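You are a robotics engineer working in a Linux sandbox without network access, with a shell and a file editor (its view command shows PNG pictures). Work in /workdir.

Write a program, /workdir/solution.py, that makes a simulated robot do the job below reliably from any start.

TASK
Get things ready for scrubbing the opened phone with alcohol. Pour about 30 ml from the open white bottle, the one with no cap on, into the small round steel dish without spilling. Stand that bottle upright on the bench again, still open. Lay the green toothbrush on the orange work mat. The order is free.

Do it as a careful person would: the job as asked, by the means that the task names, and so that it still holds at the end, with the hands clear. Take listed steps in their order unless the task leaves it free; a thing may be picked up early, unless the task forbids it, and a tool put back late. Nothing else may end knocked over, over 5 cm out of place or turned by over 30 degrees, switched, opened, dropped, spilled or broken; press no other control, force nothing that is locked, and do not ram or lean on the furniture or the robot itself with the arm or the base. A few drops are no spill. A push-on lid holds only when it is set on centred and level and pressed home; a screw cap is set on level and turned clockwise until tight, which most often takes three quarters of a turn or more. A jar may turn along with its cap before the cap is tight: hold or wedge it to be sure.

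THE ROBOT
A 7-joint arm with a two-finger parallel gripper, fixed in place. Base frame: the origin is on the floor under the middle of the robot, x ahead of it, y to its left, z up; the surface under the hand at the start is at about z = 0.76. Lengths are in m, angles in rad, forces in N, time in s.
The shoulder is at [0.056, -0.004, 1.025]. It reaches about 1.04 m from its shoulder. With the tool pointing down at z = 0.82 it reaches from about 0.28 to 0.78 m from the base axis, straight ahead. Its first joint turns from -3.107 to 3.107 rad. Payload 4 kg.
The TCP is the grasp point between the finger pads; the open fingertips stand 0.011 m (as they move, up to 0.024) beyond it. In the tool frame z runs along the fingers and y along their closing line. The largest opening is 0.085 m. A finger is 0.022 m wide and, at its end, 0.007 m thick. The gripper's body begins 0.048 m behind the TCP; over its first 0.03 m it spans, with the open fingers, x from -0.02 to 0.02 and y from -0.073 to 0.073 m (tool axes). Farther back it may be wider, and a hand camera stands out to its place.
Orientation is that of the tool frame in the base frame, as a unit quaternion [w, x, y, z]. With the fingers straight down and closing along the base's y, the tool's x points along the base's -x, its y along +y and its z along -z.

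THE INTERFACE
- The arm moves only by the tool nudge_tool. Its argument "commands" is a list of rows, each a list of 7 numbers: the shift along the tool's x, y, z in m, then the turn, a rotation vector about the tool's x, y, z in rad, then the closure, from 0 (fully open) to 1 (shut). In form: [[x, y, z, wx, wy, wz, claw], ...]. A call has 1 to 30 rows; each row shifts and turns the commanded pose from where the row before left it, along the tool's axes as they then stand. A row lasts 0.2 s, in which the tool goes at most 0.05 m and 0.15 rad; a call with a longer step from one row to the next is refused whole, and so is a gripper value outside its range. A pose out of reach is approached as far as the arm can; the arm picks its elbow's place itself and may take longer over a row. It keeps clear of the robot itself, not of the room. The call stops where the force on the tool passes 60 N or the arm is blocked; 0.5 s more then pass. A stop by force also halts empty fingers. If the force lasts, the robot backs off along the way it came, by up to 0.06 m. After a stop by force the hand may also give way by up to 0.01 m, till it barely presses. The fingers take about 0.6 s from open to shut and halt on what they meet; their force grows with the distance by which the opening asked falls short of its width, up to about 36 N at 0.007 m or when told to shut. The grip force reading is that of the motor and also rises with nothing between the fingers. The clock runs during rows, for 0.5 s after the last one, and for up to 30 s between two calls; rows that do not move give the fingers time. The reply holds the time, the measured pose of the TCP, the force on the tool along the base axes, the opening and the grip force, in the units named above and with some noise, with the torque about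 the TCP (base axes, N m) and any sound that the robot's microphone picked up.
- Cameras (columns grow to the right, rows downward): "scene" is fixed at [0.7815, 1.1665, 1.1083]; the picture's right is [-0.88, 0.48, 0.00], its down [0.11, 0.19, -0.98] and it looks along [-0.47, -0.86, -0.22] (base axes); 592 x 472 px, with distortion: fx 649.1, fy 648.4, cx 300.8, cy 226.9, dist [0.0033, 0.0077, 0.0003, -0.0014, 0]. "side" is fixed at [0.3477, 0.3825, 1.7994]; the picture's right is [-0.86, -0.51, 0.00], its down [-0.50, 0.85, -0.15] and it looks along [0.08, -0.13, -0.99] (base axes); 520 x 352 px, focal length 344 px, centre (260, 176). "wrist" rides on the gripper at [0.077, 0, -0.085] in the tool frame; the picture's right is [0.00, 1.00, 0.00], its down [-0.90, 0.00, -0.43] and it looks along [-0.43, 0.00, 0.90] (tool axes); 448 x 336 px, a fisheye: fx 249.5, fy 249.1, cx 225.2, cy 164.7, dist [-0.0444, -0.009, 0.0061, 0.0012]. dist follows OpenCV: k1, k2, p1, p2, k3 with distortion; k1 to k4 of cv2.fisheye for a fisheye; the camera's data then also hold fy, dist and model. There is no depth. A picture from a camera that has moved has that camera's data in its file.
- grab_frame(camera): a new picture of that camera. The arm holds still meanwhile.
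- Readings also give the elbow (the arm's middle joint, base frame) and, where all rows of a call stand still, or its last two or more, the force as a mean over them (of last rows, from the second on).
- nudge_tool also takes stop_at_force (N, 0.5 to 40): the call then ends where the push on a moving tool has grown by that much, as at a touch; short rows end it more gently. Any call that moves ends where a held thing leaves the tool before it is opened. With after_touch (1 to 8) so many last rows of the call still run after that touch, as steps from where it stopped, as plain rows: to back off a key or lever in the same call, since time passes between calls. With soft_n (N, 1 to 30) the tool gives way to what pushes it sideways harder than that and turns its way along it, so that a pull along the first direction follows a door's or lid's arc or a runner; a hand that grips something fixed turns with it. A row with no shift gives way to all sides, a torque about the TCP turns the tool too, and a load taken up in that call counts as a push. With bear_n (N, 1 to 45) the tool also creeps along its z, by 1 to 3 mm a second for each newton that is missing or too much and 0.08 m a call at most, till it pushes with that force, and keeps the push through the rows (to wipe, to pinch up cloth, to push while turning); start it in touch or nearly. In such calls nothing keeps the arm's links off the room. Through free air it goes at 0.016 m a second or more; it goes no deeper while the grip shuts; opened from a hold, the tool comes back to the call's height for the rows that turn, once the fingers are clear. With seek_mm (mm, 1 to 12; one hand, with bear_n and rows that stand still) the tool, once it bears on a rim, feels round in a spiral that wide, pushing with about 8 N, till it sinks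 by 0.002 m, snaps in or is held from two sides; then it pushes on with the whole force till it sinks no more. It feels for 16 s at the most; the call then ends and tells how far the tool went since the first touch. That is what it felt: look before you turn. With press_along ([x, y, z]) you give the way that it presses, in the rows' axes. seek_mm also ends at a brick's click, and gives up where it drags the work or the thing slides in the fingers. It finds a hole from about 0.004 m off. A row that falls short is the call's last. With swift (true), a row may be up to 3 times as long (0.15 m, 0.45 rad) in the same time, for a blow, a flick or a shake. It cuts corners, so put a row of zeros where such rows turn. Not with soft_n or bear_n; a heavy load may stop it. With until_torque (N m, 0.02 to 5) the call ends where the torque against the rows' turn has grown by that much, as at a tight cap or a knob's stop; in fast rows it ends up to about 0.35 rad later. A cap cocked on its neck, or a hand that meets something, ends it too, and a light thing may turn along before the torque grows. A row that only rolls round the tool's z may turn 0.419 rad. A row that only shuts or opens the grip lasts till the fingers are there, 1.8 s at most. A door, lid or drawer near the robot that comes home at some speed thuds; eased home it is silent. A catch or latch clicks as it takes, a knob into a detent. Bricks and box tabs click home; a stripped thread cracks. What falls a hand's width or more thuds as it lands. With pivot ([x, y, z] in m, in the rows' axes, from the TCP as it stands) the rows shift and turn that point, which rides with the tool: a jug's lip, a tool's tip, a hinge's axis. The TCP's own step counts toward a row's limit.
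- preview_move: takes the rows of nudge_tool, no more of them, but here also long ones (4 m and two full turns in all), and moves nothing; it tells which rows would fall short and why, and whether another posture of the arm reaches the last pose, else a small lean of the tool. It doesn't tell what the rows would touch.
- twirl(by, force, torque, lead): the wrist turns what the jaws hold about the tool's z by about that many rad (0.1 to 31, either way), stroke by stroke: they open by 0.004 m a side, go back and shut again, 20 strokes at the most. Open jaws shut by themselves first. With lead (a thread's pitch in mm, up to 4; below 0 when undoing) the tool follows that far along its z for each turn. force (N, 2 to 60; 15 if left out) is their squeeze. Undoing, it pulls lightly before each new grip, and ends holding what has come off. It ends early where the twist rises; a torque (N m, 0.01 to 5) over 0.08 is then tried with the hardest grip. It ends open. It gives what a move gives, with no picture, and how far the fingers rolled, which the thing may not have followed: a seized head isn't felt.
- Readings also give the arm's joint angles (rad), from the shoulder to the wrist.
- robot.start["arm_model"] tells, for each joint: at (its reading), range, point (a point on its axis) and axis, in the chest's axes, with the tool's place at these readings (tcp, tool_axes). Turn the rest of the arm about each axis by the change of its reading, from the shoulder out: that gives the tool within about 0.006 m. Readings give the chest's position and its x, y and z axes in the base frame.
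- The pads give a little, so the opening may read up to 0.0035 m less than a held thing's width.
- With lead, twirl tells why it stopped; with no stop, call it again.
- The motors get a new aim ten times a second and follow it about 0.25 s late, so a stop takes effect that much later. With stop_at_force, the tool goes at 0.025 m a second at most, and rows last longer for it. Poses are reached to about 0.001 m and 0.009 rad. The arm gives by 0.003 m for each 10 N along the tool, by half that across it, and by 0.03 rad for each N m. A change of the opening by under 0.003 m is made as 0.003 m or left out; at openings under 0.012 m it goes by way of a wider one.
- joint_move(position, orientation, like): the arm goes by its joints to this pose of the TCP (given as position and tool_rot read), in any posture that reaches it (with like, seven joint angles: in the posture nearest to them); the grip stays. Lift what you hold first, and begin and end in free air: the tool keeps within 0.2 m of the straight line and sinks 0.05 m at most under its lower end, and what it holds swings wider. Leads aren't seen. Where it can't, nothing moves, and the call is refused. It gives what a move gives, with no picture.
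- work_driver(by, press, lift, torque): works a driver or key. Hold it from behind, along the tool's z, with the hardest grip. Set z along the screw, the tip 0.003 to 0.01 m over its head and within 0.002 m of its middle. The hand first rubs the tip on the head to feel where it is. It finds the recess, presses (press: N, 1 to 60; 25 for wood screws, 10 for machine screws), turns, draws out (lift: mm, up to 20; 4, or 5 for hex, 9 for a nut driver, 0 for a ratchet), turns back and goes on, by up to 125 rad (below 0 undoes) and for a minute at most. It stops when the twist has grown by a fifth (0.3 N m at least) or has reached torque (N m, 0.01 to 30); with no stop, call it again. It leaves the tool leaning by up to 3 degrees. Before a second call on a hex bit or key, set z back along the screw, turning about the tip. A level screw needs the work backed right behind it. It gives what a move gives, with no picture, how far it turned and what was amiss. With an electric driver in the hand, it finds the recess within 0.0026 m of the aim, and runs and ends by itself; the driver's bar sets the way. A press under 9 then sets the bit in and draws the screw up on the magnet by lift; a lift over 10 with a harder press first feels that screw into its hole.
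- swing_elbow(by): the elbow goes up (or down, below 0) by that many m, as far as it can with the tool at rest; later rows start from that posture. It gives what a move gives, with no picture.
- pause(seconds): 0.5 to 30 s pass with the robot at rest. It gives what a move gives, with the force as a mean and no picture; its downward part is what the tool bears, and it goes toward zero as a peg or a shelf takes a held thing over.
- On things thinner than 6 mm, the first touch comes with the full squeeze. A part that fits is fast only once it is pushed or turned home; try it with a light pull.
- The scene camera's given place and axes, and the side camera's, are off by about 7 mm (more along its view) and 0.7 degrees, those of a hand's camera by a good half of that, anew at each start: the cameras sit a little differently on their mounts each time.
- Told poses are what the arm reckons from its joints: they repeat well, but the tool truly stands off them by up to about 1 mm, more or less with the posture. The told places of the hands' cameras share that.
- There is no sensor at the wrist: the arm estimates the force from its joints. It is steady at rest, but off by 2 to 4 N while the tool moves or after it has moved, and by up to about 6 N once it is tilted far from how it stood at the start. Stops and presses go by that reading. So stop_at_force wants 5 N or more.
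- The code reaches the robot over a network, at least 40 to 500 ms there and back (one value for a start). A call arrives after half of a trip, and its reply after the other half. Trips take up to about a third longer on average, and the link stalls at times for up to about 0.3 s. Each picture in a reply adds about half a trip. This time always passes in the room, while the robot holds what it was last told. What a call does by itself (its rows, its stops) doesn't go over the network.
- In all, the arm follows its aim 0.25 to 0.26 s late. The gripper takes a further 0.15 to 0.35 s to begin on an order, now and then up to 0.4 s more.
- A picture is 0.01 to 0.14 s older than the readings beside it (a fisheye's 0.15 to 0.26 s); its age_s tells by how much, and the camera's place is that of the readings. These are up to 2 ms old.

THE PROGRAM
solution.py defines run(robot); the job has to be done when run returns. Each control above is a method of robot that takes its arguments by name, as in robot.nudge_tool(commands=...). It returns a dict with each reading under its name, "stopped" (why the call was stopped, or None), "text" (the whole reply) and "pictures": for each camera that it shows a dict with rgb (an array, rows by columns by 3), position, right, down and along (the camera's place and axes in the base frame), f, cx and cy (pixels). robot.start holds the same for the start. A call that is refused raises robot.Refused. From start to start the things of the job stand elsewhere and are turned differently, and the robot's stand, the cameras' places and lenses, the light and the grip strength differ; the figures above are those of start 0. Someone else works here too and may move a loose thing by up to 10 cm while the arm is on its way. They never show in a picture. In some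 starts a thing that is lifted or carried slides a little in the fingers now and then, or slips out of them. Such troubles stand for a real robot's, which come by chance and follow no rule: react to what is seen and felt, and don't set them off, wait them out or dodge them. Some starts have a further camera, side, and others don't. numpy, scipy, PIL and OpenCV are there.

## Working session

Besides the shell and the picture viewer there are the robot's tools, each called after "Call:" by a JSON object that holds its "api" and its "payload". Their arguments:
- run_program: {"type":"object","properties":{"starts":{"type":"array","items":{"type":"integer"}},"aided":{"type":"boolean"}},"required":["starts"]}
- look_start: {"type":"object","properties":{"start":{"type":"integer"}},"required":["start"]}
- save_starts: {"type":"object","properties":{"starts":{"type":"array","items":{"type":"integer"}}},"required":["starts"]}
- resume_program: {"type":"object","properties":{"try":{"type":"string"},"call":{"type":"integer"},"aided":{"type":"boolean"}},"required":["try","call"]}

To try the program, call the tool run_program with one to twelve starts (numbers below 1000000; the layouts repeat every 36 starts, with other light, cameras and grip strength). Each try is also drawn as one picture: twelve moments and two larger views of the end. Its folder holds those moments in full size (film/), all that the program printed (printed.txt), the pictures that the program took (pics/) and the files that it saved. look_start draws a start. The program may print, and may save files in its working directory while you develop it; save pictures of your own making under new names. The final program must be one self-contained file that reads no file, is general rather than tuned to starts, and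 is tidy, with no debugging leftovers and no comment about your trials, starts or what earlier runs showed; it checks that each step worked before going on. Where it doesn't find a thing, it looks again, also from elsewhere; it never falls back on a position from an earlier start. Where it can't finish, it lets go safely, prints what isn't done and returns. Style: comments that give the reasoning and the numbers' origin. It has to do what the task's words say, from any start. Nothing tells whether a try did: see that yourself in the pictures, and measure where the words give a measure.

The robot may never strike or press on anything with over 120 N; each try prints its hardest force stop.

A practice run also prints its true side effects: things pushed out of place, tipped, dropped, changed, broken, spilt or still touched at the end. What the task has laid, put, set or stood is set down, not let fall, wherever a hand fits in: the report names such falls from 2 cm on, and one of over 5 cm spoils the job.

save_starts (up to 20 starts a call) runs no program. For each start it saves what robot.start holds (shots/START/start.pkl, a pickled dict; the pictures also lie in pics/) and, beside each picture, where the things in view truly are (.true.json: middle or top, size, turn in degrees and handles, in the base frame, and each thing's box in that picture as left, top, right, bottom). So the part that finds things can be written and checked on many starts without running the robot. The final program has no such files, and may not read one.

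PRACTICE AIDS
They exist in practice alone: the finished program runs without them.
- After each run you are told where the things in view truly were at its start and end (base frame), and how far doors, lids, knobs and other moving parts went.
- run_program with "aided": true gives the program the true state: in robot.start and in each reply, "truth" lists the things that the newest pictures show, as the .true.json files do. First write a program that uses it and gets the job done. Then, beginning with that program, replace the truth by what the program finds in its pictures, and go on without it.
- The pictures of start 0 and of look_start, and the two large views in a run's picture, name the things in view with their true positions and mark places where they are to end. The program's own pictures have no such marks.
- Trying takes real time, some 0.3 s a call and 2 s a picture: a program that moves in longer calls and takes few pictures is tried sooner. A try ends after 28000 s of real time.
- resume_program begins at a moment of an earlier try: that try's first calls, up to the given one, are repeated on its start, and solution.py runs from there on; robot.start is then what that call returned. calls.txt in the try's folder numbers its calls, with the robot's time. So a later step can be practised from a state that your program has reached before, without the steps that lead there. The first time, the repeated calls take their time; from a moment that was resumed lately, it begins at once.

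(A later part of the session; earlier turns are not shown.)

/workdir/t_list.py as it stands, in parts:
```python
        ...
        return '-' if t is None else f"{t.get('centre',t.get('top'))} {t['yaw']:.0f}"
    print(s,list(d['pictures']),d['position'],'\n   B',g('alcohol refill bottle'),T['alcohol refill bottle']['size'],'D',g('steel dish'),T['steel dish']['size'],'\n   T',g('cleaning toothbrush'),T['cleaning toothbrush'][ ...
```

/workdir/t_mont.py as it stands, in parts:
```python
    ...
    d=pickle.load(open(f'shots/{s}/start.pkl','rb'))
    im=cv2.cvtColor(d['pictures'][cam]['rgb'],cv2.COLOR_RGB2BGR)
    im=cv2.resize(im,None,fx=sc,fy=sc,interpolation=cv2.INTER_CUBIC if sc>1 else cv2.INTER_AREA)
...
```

View /workdir/v/a.png

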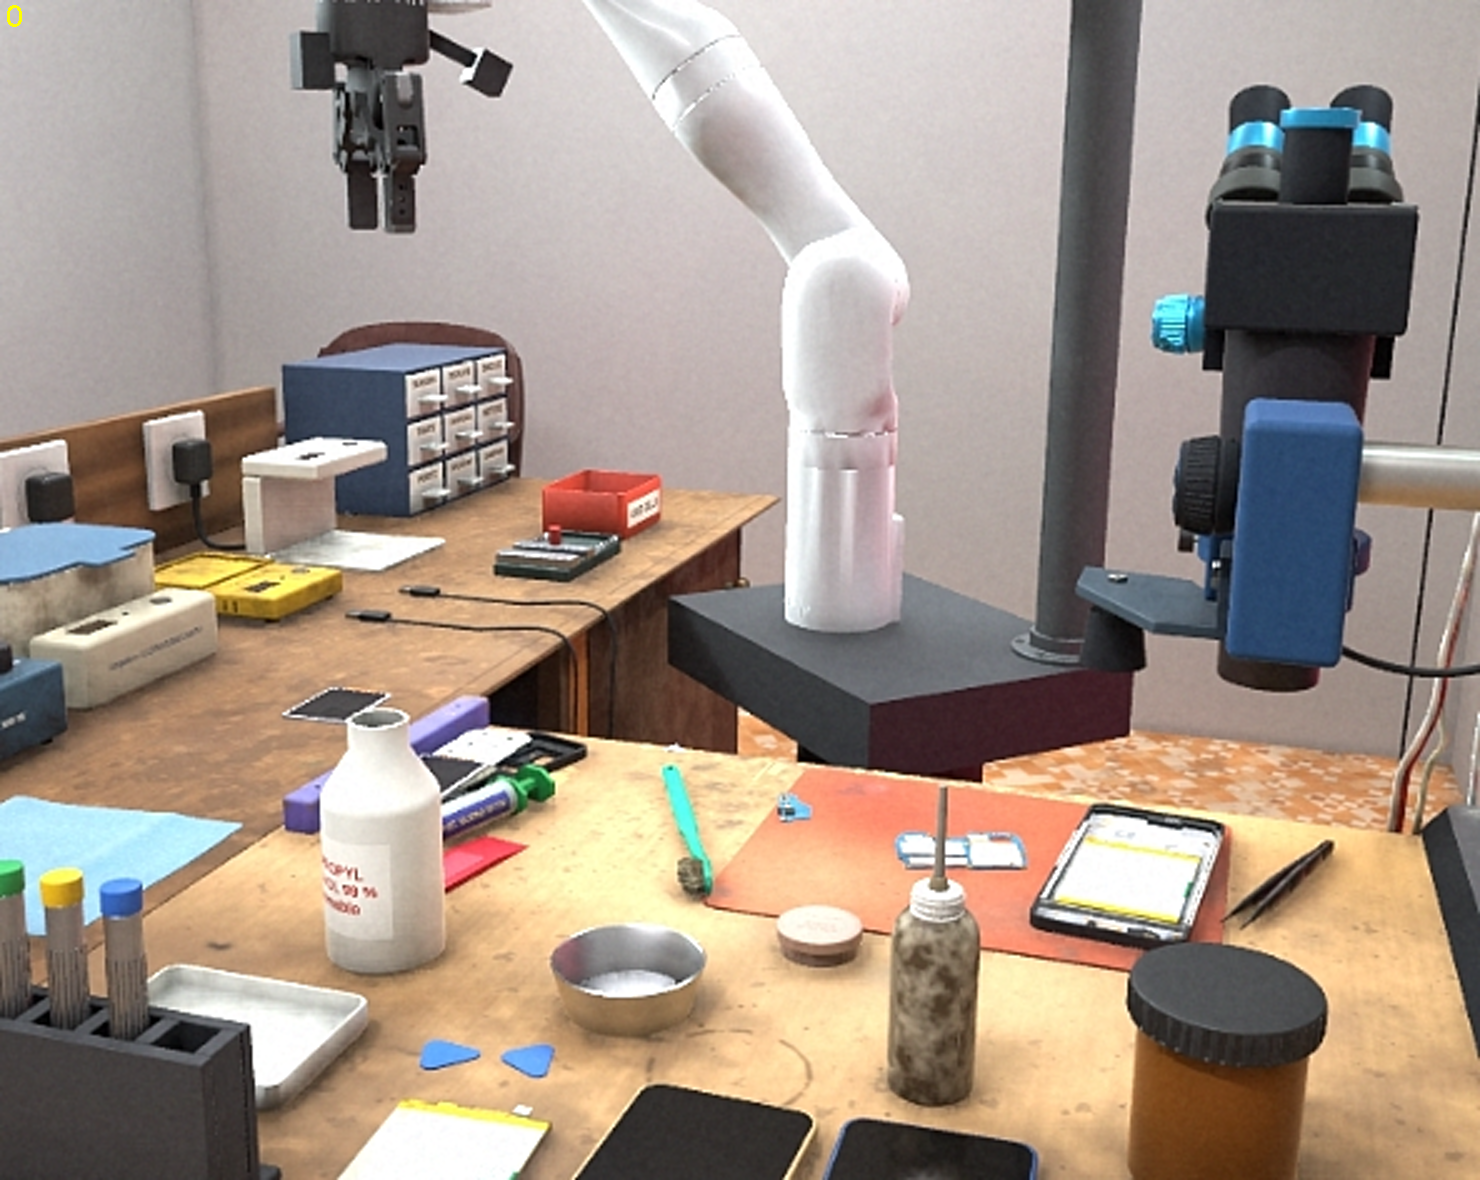

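View /workdir/v/b.png

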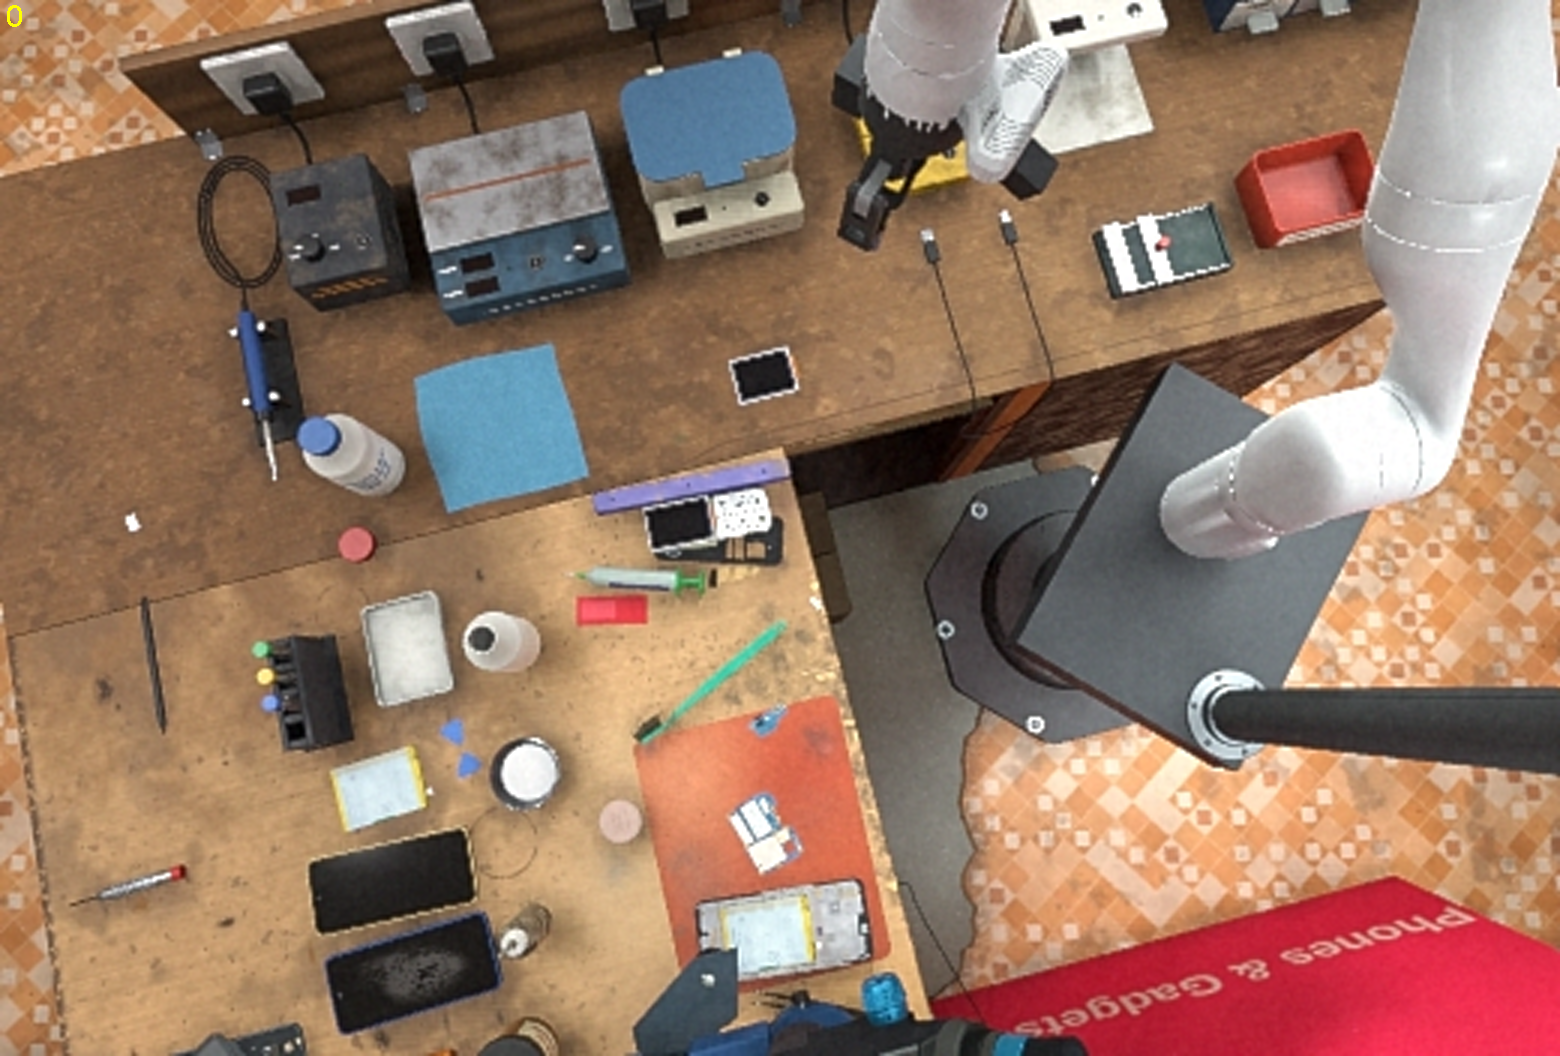

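View /workdir/v/c.png

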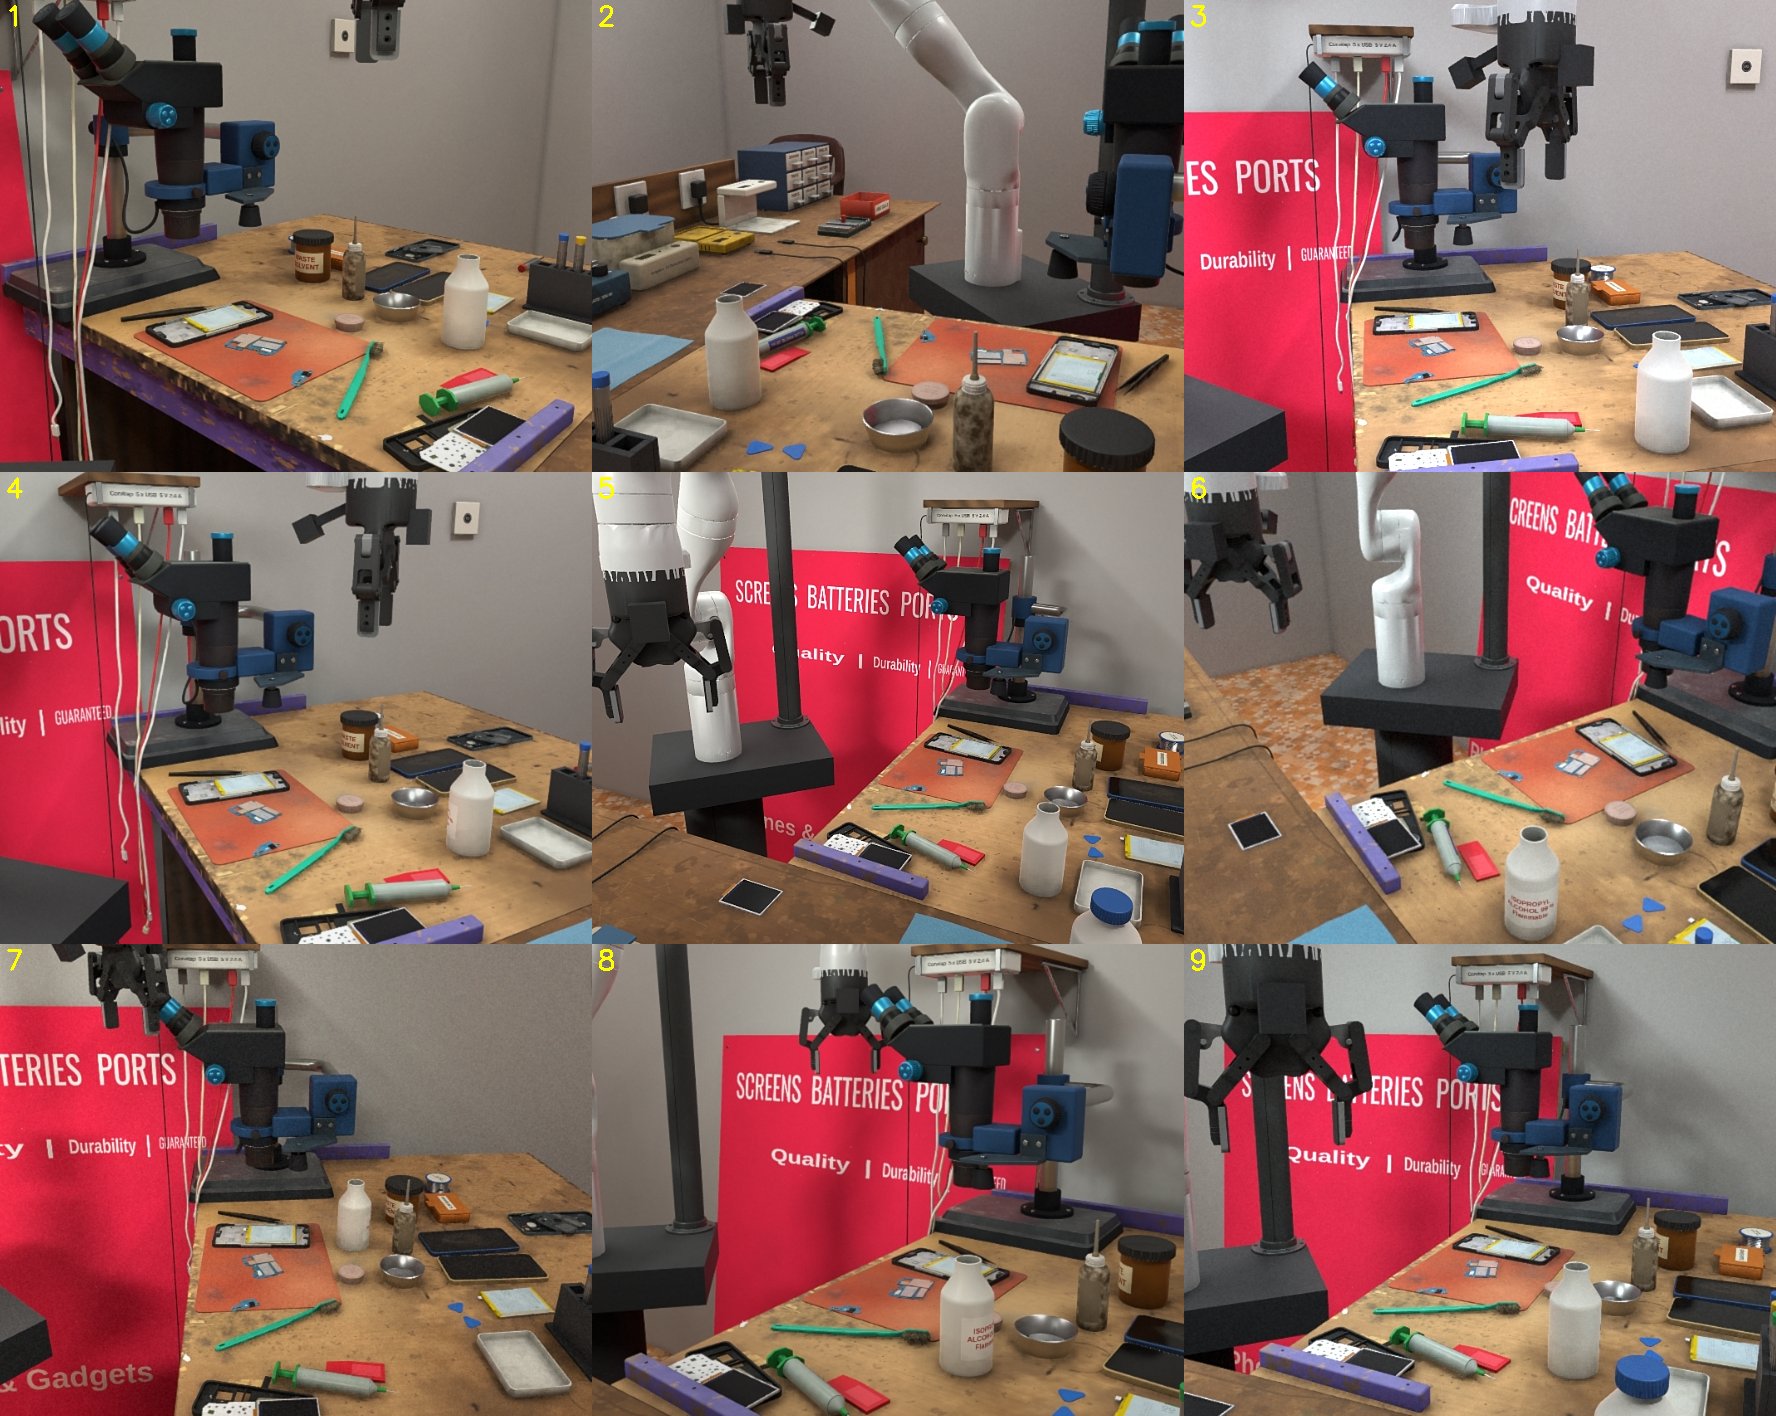

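View /workdir/v/d.png

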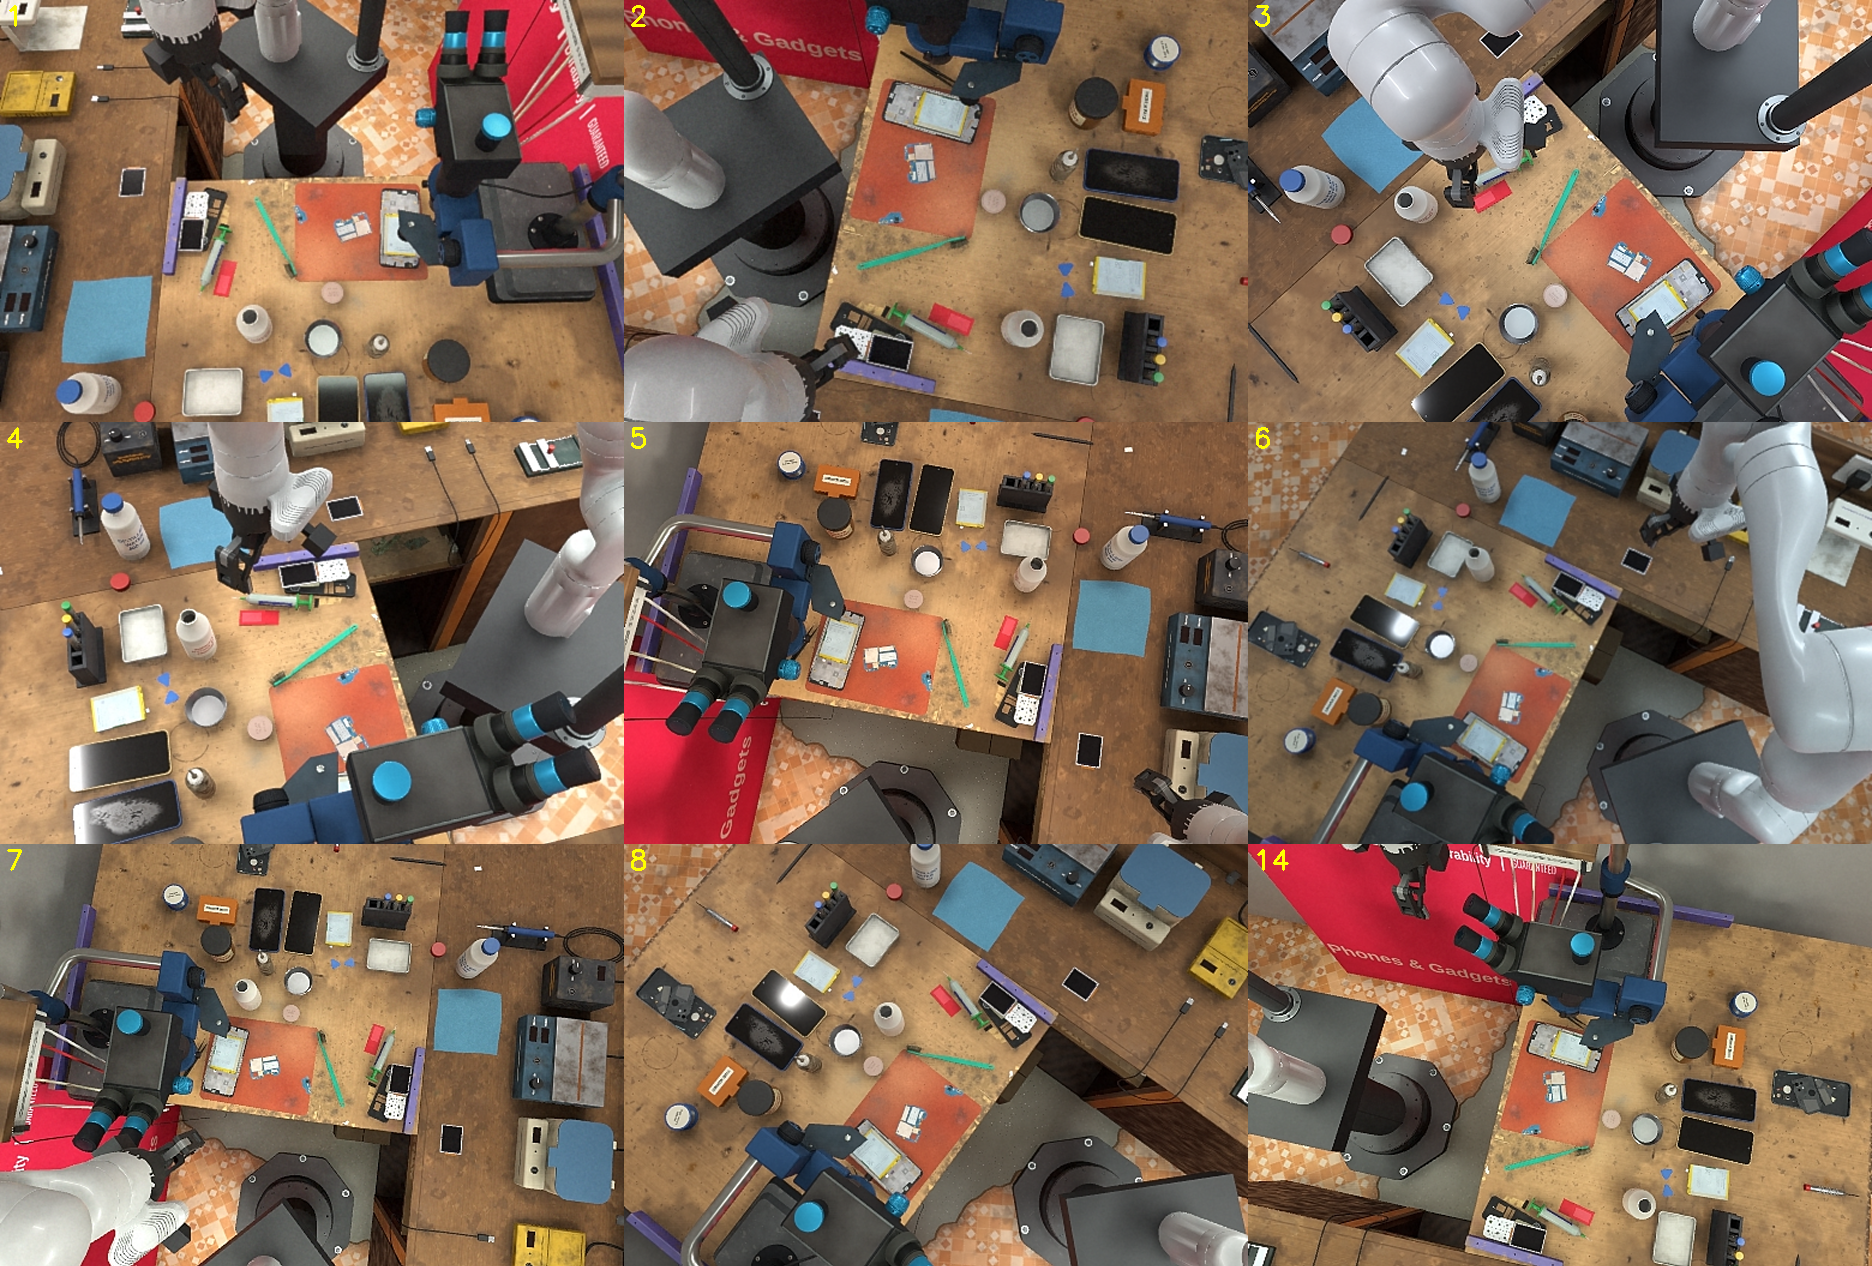

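```bash
cd /workdir; cat > common.py <<'E'
import pickle,json,glob,numpy as np,cv2
def load(s):
    d=pickle.load(open(f'/workdir/shots/{s}/start.pkl','rb'))
    T={}
    for f in glob.glob(f'/workdir/shots/{s}/pics/*.true.json'):
        for t in json.load(open(f))['things']: T[t['name']]=t
    return d,T
def project(c,P):
    P=np.asarray(P,float); q=P-np.asarray(c['position'])
    x=q@np.asarray(c['right']);y=q@np.asarray(c['down']);z=q@np.asarray(c['along'])
    fy=c.get('fy',c['f'])
    if c.get('model')=='fisheye':
        r=np.hypot(x,y)+1e-12; th=np.arctan2(r,z); k=c['dist']; t2=th*th
        td=th*(1+t2*(k[0]+t2*(k[1]+t2*(k[2]+t2*k[3]))))
        return np.stack([c['f']*td*x/r+c['cx'],fy*td*y/r+c['cy']],-1)
    z=np.maximum(z,1e-6);a=x/z;b=y/z
    if 'dist' in c:
        k1,k2,p1,p2,k3=c['dist'];r2=a*a+b*b;g=1+r2*(k1+r2*(k2+r2*k3))
        a,b=a*g+2*p1*a*b+p2*(r2+2*a*a),b*g+p1*(r2+2*b*b)+2*p2*a*b
    return np.stack([c['f']*a+c['cx'],fy*b+c['cy']],-1)
def benchframe(T):
    a=np.radians(T['repair bench']['yaw']); o=np.array(T['repair bench']['top'][:2])
    return o,np.array([np.cos(a),np.sin(a)]),np.array([-np.sin(a),np.cos(a)])
E
cat > t_lay.py <<'E'
from common import *
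ims=[]
for s in range(36):
    d,T=load(s); o,u,v=benchframe(T)
    f=lambda p:np.round([(np.array(p[:2])-o)@u,(np.array(p[:2])-o)@v],3)
    B=T['alcohol refill bottle']['centre'];D=T['steel dish']['centre'];K=T['cleaning toothbrush']
    print(s,'rob',f([0,0]),'tcp',f(d['position']),round(d['position'][2],2),'B',f(B),'D',f(D),'T',f(K['centre']),K['yaw']-T['repair bench']['yaw'],'M',f(T['silicone work mat']['centre']),'rB %.2f rD %.2f BD %.3f'%(np.hypot(B[0]-.06,B[1]),np.hypot(D[0]-.06,D[1]),np.hypot(B[0]-D[0],B[1]-D[1])))
    U,V=np.meshgrid(np.arange(-.4,.35,.0024),np.arange(0.1,-.45,-.0024))
    P=np.dstack([o[0]+U*u[0]+V*v[0],o[1]+U*u[1]+V*v[1],0*U+.76])
    c=d['pictures']['side'];m=project(c,P).astype(np.float32)
    im=cv2.remap(c['rgb'][...,::-1],m[...,0],m[...,1],cv2.INTER_LINEAR)
    cv2.putText(im,str(s),(5,25),0,0.9,(0,255,255),2); ims.append(im)
cv2.imwrite('v/a.png',np.vstack([np.hstack(ims[i:i+6]) for i in range(0,36,6)]))
E
python3 t_lay.py
```

```text
0 rob [-0.041 -0.85 ] tcp [ 0.268 -0.509] 1.09 B [ 0.043 -0.09 ] D [-0.082 -0.079] T [-0.04  -0.273] -64.0 M [-0.207 -0.281] rB 0.72 rD 0.73 BD 0.126
1 rob [-0.091 -0.8  ] tcp [ 0.023 -0.355] 1.12 B [-0.01  -0.098] D [-0.129 -0.074] T [-0.039 -0.274] -64.0 M [-0.206 -0.281] rB 0.66 rD 0.69 BD 0.121
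2 rob [-0.141 -0.701] tcp [ 0.152 -0.346] 1.07 B [ 0.048 -0.086] D [-0.141 -0.081] T [-0.039 -0.274] -64.0 M [-0.206 -0.281] rB 0.59 rD 0.58 BD 0.190
3 rob [-0.041 -0.75 ] tcp [ 0.063 -0.212] 1.04 B [ 0.12  -0.092] D [-0.141 -0.08 ] T [-0.047 -0.247] -69.0 M [-0.206 -0.28 ] rB 0.63 rD 0.64 BD 0.261
4 rob [-0.091 -0.75 ] tcp [-0.022 -0.211] 1.05 B [ 0.02  -0.083] D [-0.098 -0.078] T [-0.039 -0.272] -64.0 M [-0.206 -0.28 ] rB 0.63 rD 0.63 BD 0.118
5 rob [-0.141 -0.8  ] tcp [ 0.286 -0.463] 1.02 B [ 0.077 -0.073] D [-0.134 -0.073] T [-0.04  -0.273] -64.0 M [-0.206 -0.28 ] rB 0.71 rD 0.69 BD 0.211
6 rob [-0.191 -0.8  ] tcp [ 0.215 -0.44 ] 1.02 B [ 0.063 -0.078] D [-0.141 -0.081] T [-0.04  -0.273] -64.0 M [-0.206 -0.281] rB 0.71 rD 0.68 BD 0.204
7 rob [-0.091 -0.8  ] tcp [-0.268 -0.468] 1.12 B [-0.25  -0.133] D [-0.141 -0.079] T [-0.04  -0.273] 296.0 M [-0.207 -0.281] rB 0.64 rD 0.68 BD 0.121
8 rob [-0.091 -0.9  ] tcp [-0.34  -0.514] 1.04 B [-0.056 -0.131] D [-0.141 -0.081] T [-0.04  -0.273] -64.0 M [-0.207 -0.281] rB 0.73 rD 0.78 BD 0.099
9 rob [-0.04 -0.75] tcp [ 0.219 -0.3  ] 1.03 B [ 0.033 -0.091] D [-0.141 -0.08 ] T [-0.039 -0.274] -64.0 M [-0.206 -0.281] rB 0.62 rD 0.64 BD 0.174
10 rob [-0.041 -0.85 ] tcp [ 0.222 -0.478] 1.06 B [ 0.064 -0.086] D [-0.078 -0.075] T [-0.031 -0.305] -55.0 M [-0.207 -0.281] rB 0.72 rD 0.74 BD 0.142
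11 rob [-0.091 -0.75 ] tcp [-0.301 -0.439] 1.2 B [-0.062 -0.088] D [-0.141 -0.081] T [-0.04  -0.273] -64.0 M [-0.206 -0.281] rB 0.62 rD 0.63 BD 0.080
12 rob [-0.091 -0.8  ] tcp [ 0.118 -0.405] 1.06 B [ 0.137 -0.102] D [-0.121 -0.073] T [-0.039 -0.274] -64.0 M [-0.206 -0.281] rB 0.68 rD 0.69 BD 0.260
13 rob [-0.04 -0.75] tcp [-0.168 -0.309] 1.08 B [-0.028 -0.1  ] D [-0.133 -0.075] T [-0.029 -0.268] -56.0 M [-0.206 -0.281] rB 0.61 rD 0.65 BD 0.108
14 rob [-0.091 -0.9  ] tcp [-0.429 -0.548] 1.08 B [ 0.008 -0.077] D [-0.141 -0.08 ] T [-0.039 -0.273] -64.0 M [-0.206 -0.281] rB 0.77 rD 0.76 BD 0.149
15 rob [-0.141 -0.75 ] tcp [-0.143 -0.29 ] 1.03 B [ 0.153 -0.082] D [-0.248 -0.135] T [-0.039 -0.274] -64.0 M [-0.206 -0.281] rB 0.67 rD 0.59 BD 0.404
16 rob [-0.191 -0.85 ] tcp [-0.41  -0.543] 1.08 B [-0.006 -0.071] D [-0.141 -0.08 ] T [-0.04  -0.273] -64.0 M [-0.207 -0.281] rB 0.75 rD 0.73 BD 0.135
17 rob [-0.141 -0.9  ] tcp [ 0.155 -0.547] 1.07 B [ 0.057 -0.092] D [-0.141 -0.08 ] T [-0.04  -0.273] -64.0 M [-0.206 -0.281] rB 0.78 rD 0.78 BD 0.198
18 rob [-0.041 -0.85 ] tcp [ 0.011 -0.379] 1.04 B [ 0.024 -0.081] D [-0.139 -0.071] T [-0.04  -0.273] -64.0 M [-0.207 -0.281] rB 0.73 rD 0.75 BD 0.163
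19 rob [-0.041 -0.8  ] tcp [-0.149 -0.353] 1.07 B [-0.042 -0.086] D [-0.141 -0.081] T [-0.039 -0.274] -64.0 M [-0.206 -0.281] rB 0.67 rD 0.69 BD 0.100
20 rob [-0.091 -0.8  ] tcp [-0.085 -0.34 ] 1.1 B [-0.012 -0.108] D [-0.151 -0.069] T [-0.04  -0.273] -64.0 M [-0.207 -0.281] rB 0.65 rD 0.70 BD 0.144
21 rob [-0.091 -0.8  ] tcp [-0.003 -0.264] 1.06 B [ 0.002 -0.097] D [-0.218 -0.131] T [-0.039 -0.274] -64.0 M [-0.206 -0.281] rB 0.66 rD 0.65 BD 0.223
22 rob [-0.141 -0.8  ] tcp [-0.231 -0.349] 1.08 B [ 0.154 -0.048] D [-0.141 -0.08 ] T [-0.04  -0.273] -64.0 M [-0.206 -0.28 ] rB 0.75 rD 0.68 BD 0.297
23 rob [-0.141 -0.851] tcp [-0.225 -0.399] 1.03 B [ 0.066 -0.104] D [-0.141 -0.081] T [-0.048 -0.315] -70.0 M [-0.206 -0.281] rB 0.72 rD 0.73 BD 0.208
24 rob [-0.141 -0.701] tcp [ 0.1   -0.309] 1.11 B [ 0.024 -0.085] D [-0.11  -0.078] T [-0.039 -0.274] -64.0 M [-0.206 -0.281] rB 0.59 rD 0.58 BD 0.135
25 rob [-0.091 -0.9  ] tcp [-0.354 -0.529] 1.02 B [-0.028 -0.147] D [-0.141 -0.081] T [-0.04  -0.273] -64.0 M [-0.207 -0.281] rB 0.71 rD 0.78 BD 0.131
26 rob [-0.241 -0.75 ] tcp [ 0.095 -0.382] 0.98 B [-0.045 -0.075] D [-0.235 -0.128] T [-0.04  -0.273] -64.0 M [-0.206 -0.281] rB 0.65 rD 0.58 BD 0.197
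27 rob [-0.141 -0.75 ] tcp [-0.353 -0.44 ] 1.2 B [ 0.064 -0.097] D [-0.132 -0.072] T [-0.039 -0.274] -64.0 M [-0.206 -0.281] rB 0.63 rD 0.64 BD 0.197
28 rob [-0.141 -0.9  ] tcp [-0.353 -0.516] 1.07 B [-0.035 -0.101] D [-0.141 -0.08 ] T [-0.039 -0.274] -64.0 M [-0.206 -0.281] rB 0.76 rD 0.78 BD 0.108
29 rob [-0.091 -0.9  ] tcp [ 0.131 -0.498] 1.02 B [-0.009 -0.107] D [-0.141 -0.081] T [-0.04  -0.273] -64.0 M [-0.207 -0.281] rB 0.75 rD 0.78 BD 0.135
30 rob [-0.091 -0.75 ] tcp [ 0.131 -0.348] 1.12 B [-0.012 -0.083] D [-0.141 -0.081] T [-0.04  -0.273] -64.0 M [-0.206 -0.281] rB 0.63 rD 0.63 BD 0.129
31 rob [-0.091 -0.75 ] tcp [ 0.056 -0.314] 1.11 B [-0.054 -0.102] D [-0.141 -0.08 ] T [-0.039 -0.272] -64.0 M [-0.206 -0.28 ] rB 0.61 rD 0.63 BD 0.090
32 rob [-0.091 -0.75 ] tcp [-0.325 -0.455] 1.2 B [ 0.007 -0.105] D [-0.229 -0.127] T [-0.039 -0.272] -64.0 M [-0.206 -0.28 ] rB 0.60 rD 0.61 BD 0.237
33 rob [-0.04 -0.8 ] tcp [ 0.085 -0.271] 1.04 B [ 0.139 -0.093] D [-0.064 -0.113] T [-0.046 -0.252] -66.0 M [-0.206 -0.281] rB 0.68 rD 0.65 BD 0.204
34 rob [-0.141 -0.8  ] tcp [-0.001 -0.394] 1.1 B [-0.034 -0.139] D [-0.141 -0.08 ] T [-0.058 -0.307] -80.0 M [-0.206 -0.28 ] rB 0.62 rD 0.68 BD 0.122
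35 rob [-0.041 -0.85 ] tcp [ 0.13  -0.335] 1.08 B [-0.013 -0.106] D [-0.141 -0.08 ] T [-0.04  -0.273] -64.0 M [-0.207 -0.281] rB 0.70 rD 0.74 BD 0.131
```

View /workdir/v/a.png

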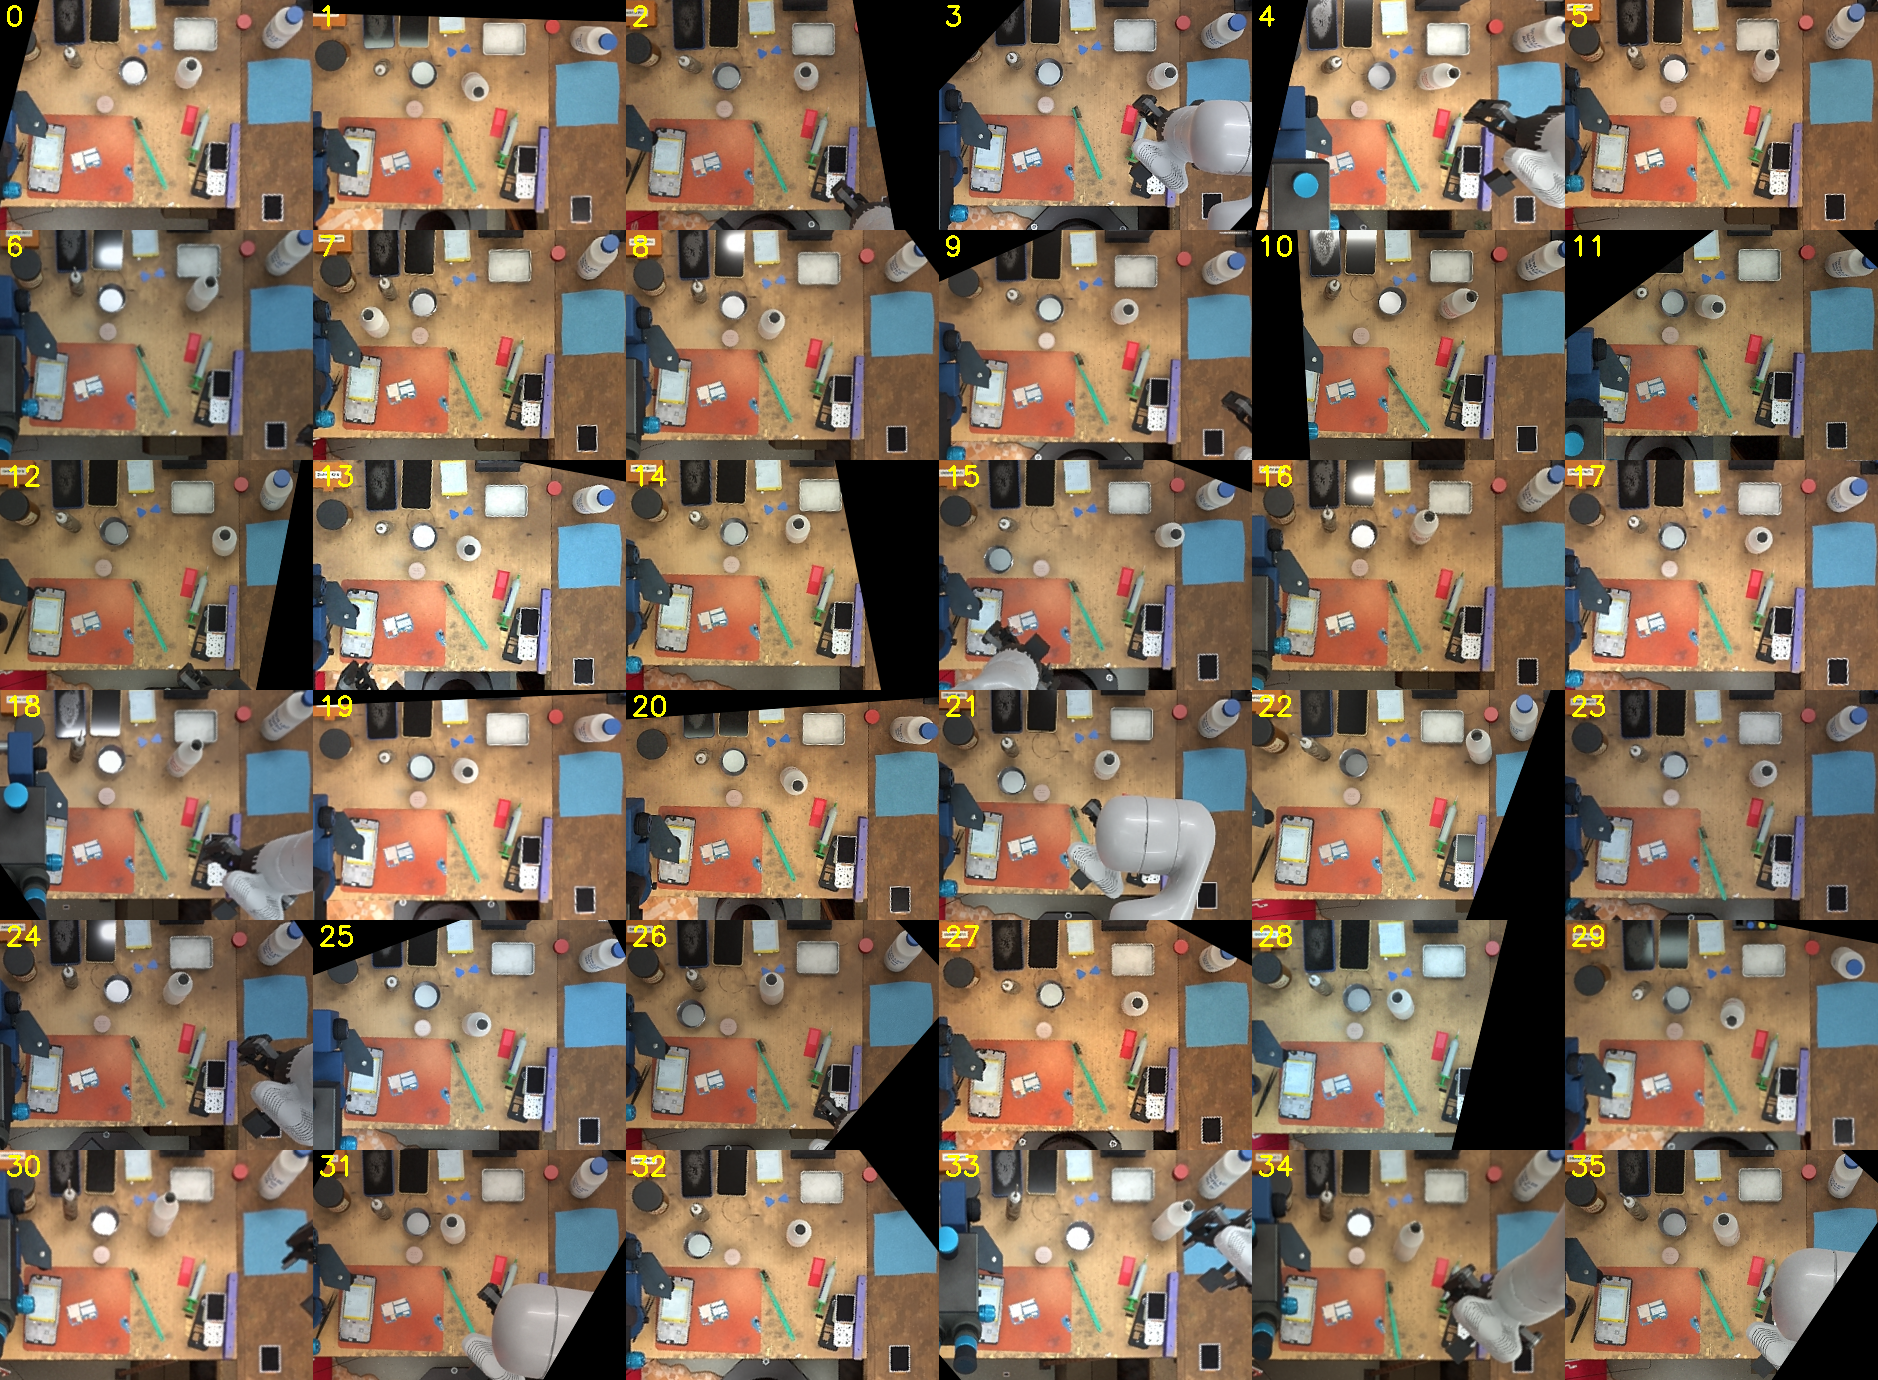

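```bash
cd /workdir; cat > xlib.py <<'E'
import numpy as np, pickle, time
from scipy.spatial.transform import Rotation as Rot, Slerp
def quatR(q): return Rot.from_quat([q[1],q[2],q[3],q[0]]).as_matrix()
def toolR(head,down,roll=0.0):
    z=np.array([np.cos(head)*np.cos(down),np.sin(head)*np.cos(down),-np.sin(down)])
    x=np.array([np.cos(head)*np.sin(down),np.sin(head)*np.sin(down),np.cos(down)])
    return np.stack([x,np.cross(z,x),z],1)@Rot.from_rotvec([0,0,roll]).as_matrix()
class A:
    def __init__(s,robot):
        s.r=robot; s.last=robot.start; s.claw=0.0; s.log=[]
    @property
    def p(s): return np.array(s.last['position'])
    @property
    def R(s): return quatR(s.last['tool_rot'])
    def rec(s,tag,r):
        s.log.append((tag,r)); s.last=r if 'position' in r else s.last
        print(tag,r.get('clock'),r.get('position'),'F',r.get('contact_force'),'T',r.get('torque'),'gap',r.get('finger_gap'),r.get('grip_force'),r.get('joint angles'),r.get('stopped'),list(r.get('pictures',{})))
        return r
    def path(s,poses,tag='path',**kw):
        p,R=s.p,s.R; rows=[]
        for P,Q in poses:
            rows.append([*map(float,R.T@(P-p)),*map(float,Rot.from_matrix(R.T@Q).as_rotvec()),s.claw]); p,R=P,Q
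        for i in range(0,len(rows),30):
            r=s.rec(tag,s.r.nudge_tool(commands=rows[i:i+30],**kw))
            if r['stopped']: break
        return r
    def move(s,P,Q=None,v=0.03,w=0.1,tag='move',**kw):
        p,R=s.p,s.R; P=np.array(P,float); Q=R if Q is None else Q
        rv=Rot.from_matrix(R.T@Q).as_rotvec()
        n=int(max(1,np.ceil(np.linalg.norm(P-p)/v),np.ceil(np.linalg.norm(rv)/w)))
        return s.path([(p+(P-p)*k/n,R@Rot.from_rotvec(rv*k/n).as_matrix()) for k in range(1,n+1)],tag,**kw)
    def grip(s,c):
        s.claw=c; return s.rec('grip',s.r.nudge_tool(commands=[[0,0,0,0,0,0,c]]))
    def grab(s,cam='wrist'):
        r=s.r.grab_frame(camera=cam); s.log.append(('grab',r)); return r
    def save(s): pickle.dump(s.log,open('log.pkl','wb'))
E
cat > x1.py <<'E'
def run(robot):
    a=A(robot)
    try:
        print(robot.start['truth'])
        r=a.grab('side'); print(r['text']); print(list(r))
        T={t['name']:t for t in robot.start['truth']}
        B=np.array(T['alcohol refill bottle']['centre']); D=np.array(T['steel dish']['centre'])
        head=np.arctan2(B[1],B[0]-.06); h=np.array([np.cos(head),np.sin(head),0])
        r=a.move(B-0.3*h+[0,0,.25],toolR(head,np.radians(90),np.pi)); print(r['text']); print(list(r))
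        a.move(a.p,toolR(head,np.radians(90),np.pi/2))
        a.move(a.p,toolR(head,np.radians(90),0.0))
        a.move(B-0.2*h+[0,0,.25],toolR(head,np.radians(80)))
        a.move(B-0.05*h+[0,0,.15],toolR(head,np.radians(70)))
        a.move(B-0.04*h+[0,0,.10],toolR(head,np.radians(70)))
        g=np.radians(35); R=toolR(head,g)
        G=np.array([B[0],B[1],0.76+0.05])
        a.move(G-0.08*R[:,2]+[0,0,.08],R)
        a.move(G-0.08*R[:,2],R)
        r=a.move(G,R,v=0.015); 
        r=a.grip(1.0); print(r['truth'])
        a.rec('pause',robot.pause(seconds=2))
        r=a.move(G+[0,0,.05],R,v=0.01); print(r['truth'])
        a.rec('pause',robot.pause(seconds=2))
        a.rec('pause',robot.pause(seconds=2))
        a.grab('scene')
    finally:
        a.save()
E
cat xlib.py x1.py > solution.py
```

```text
(no output)
```

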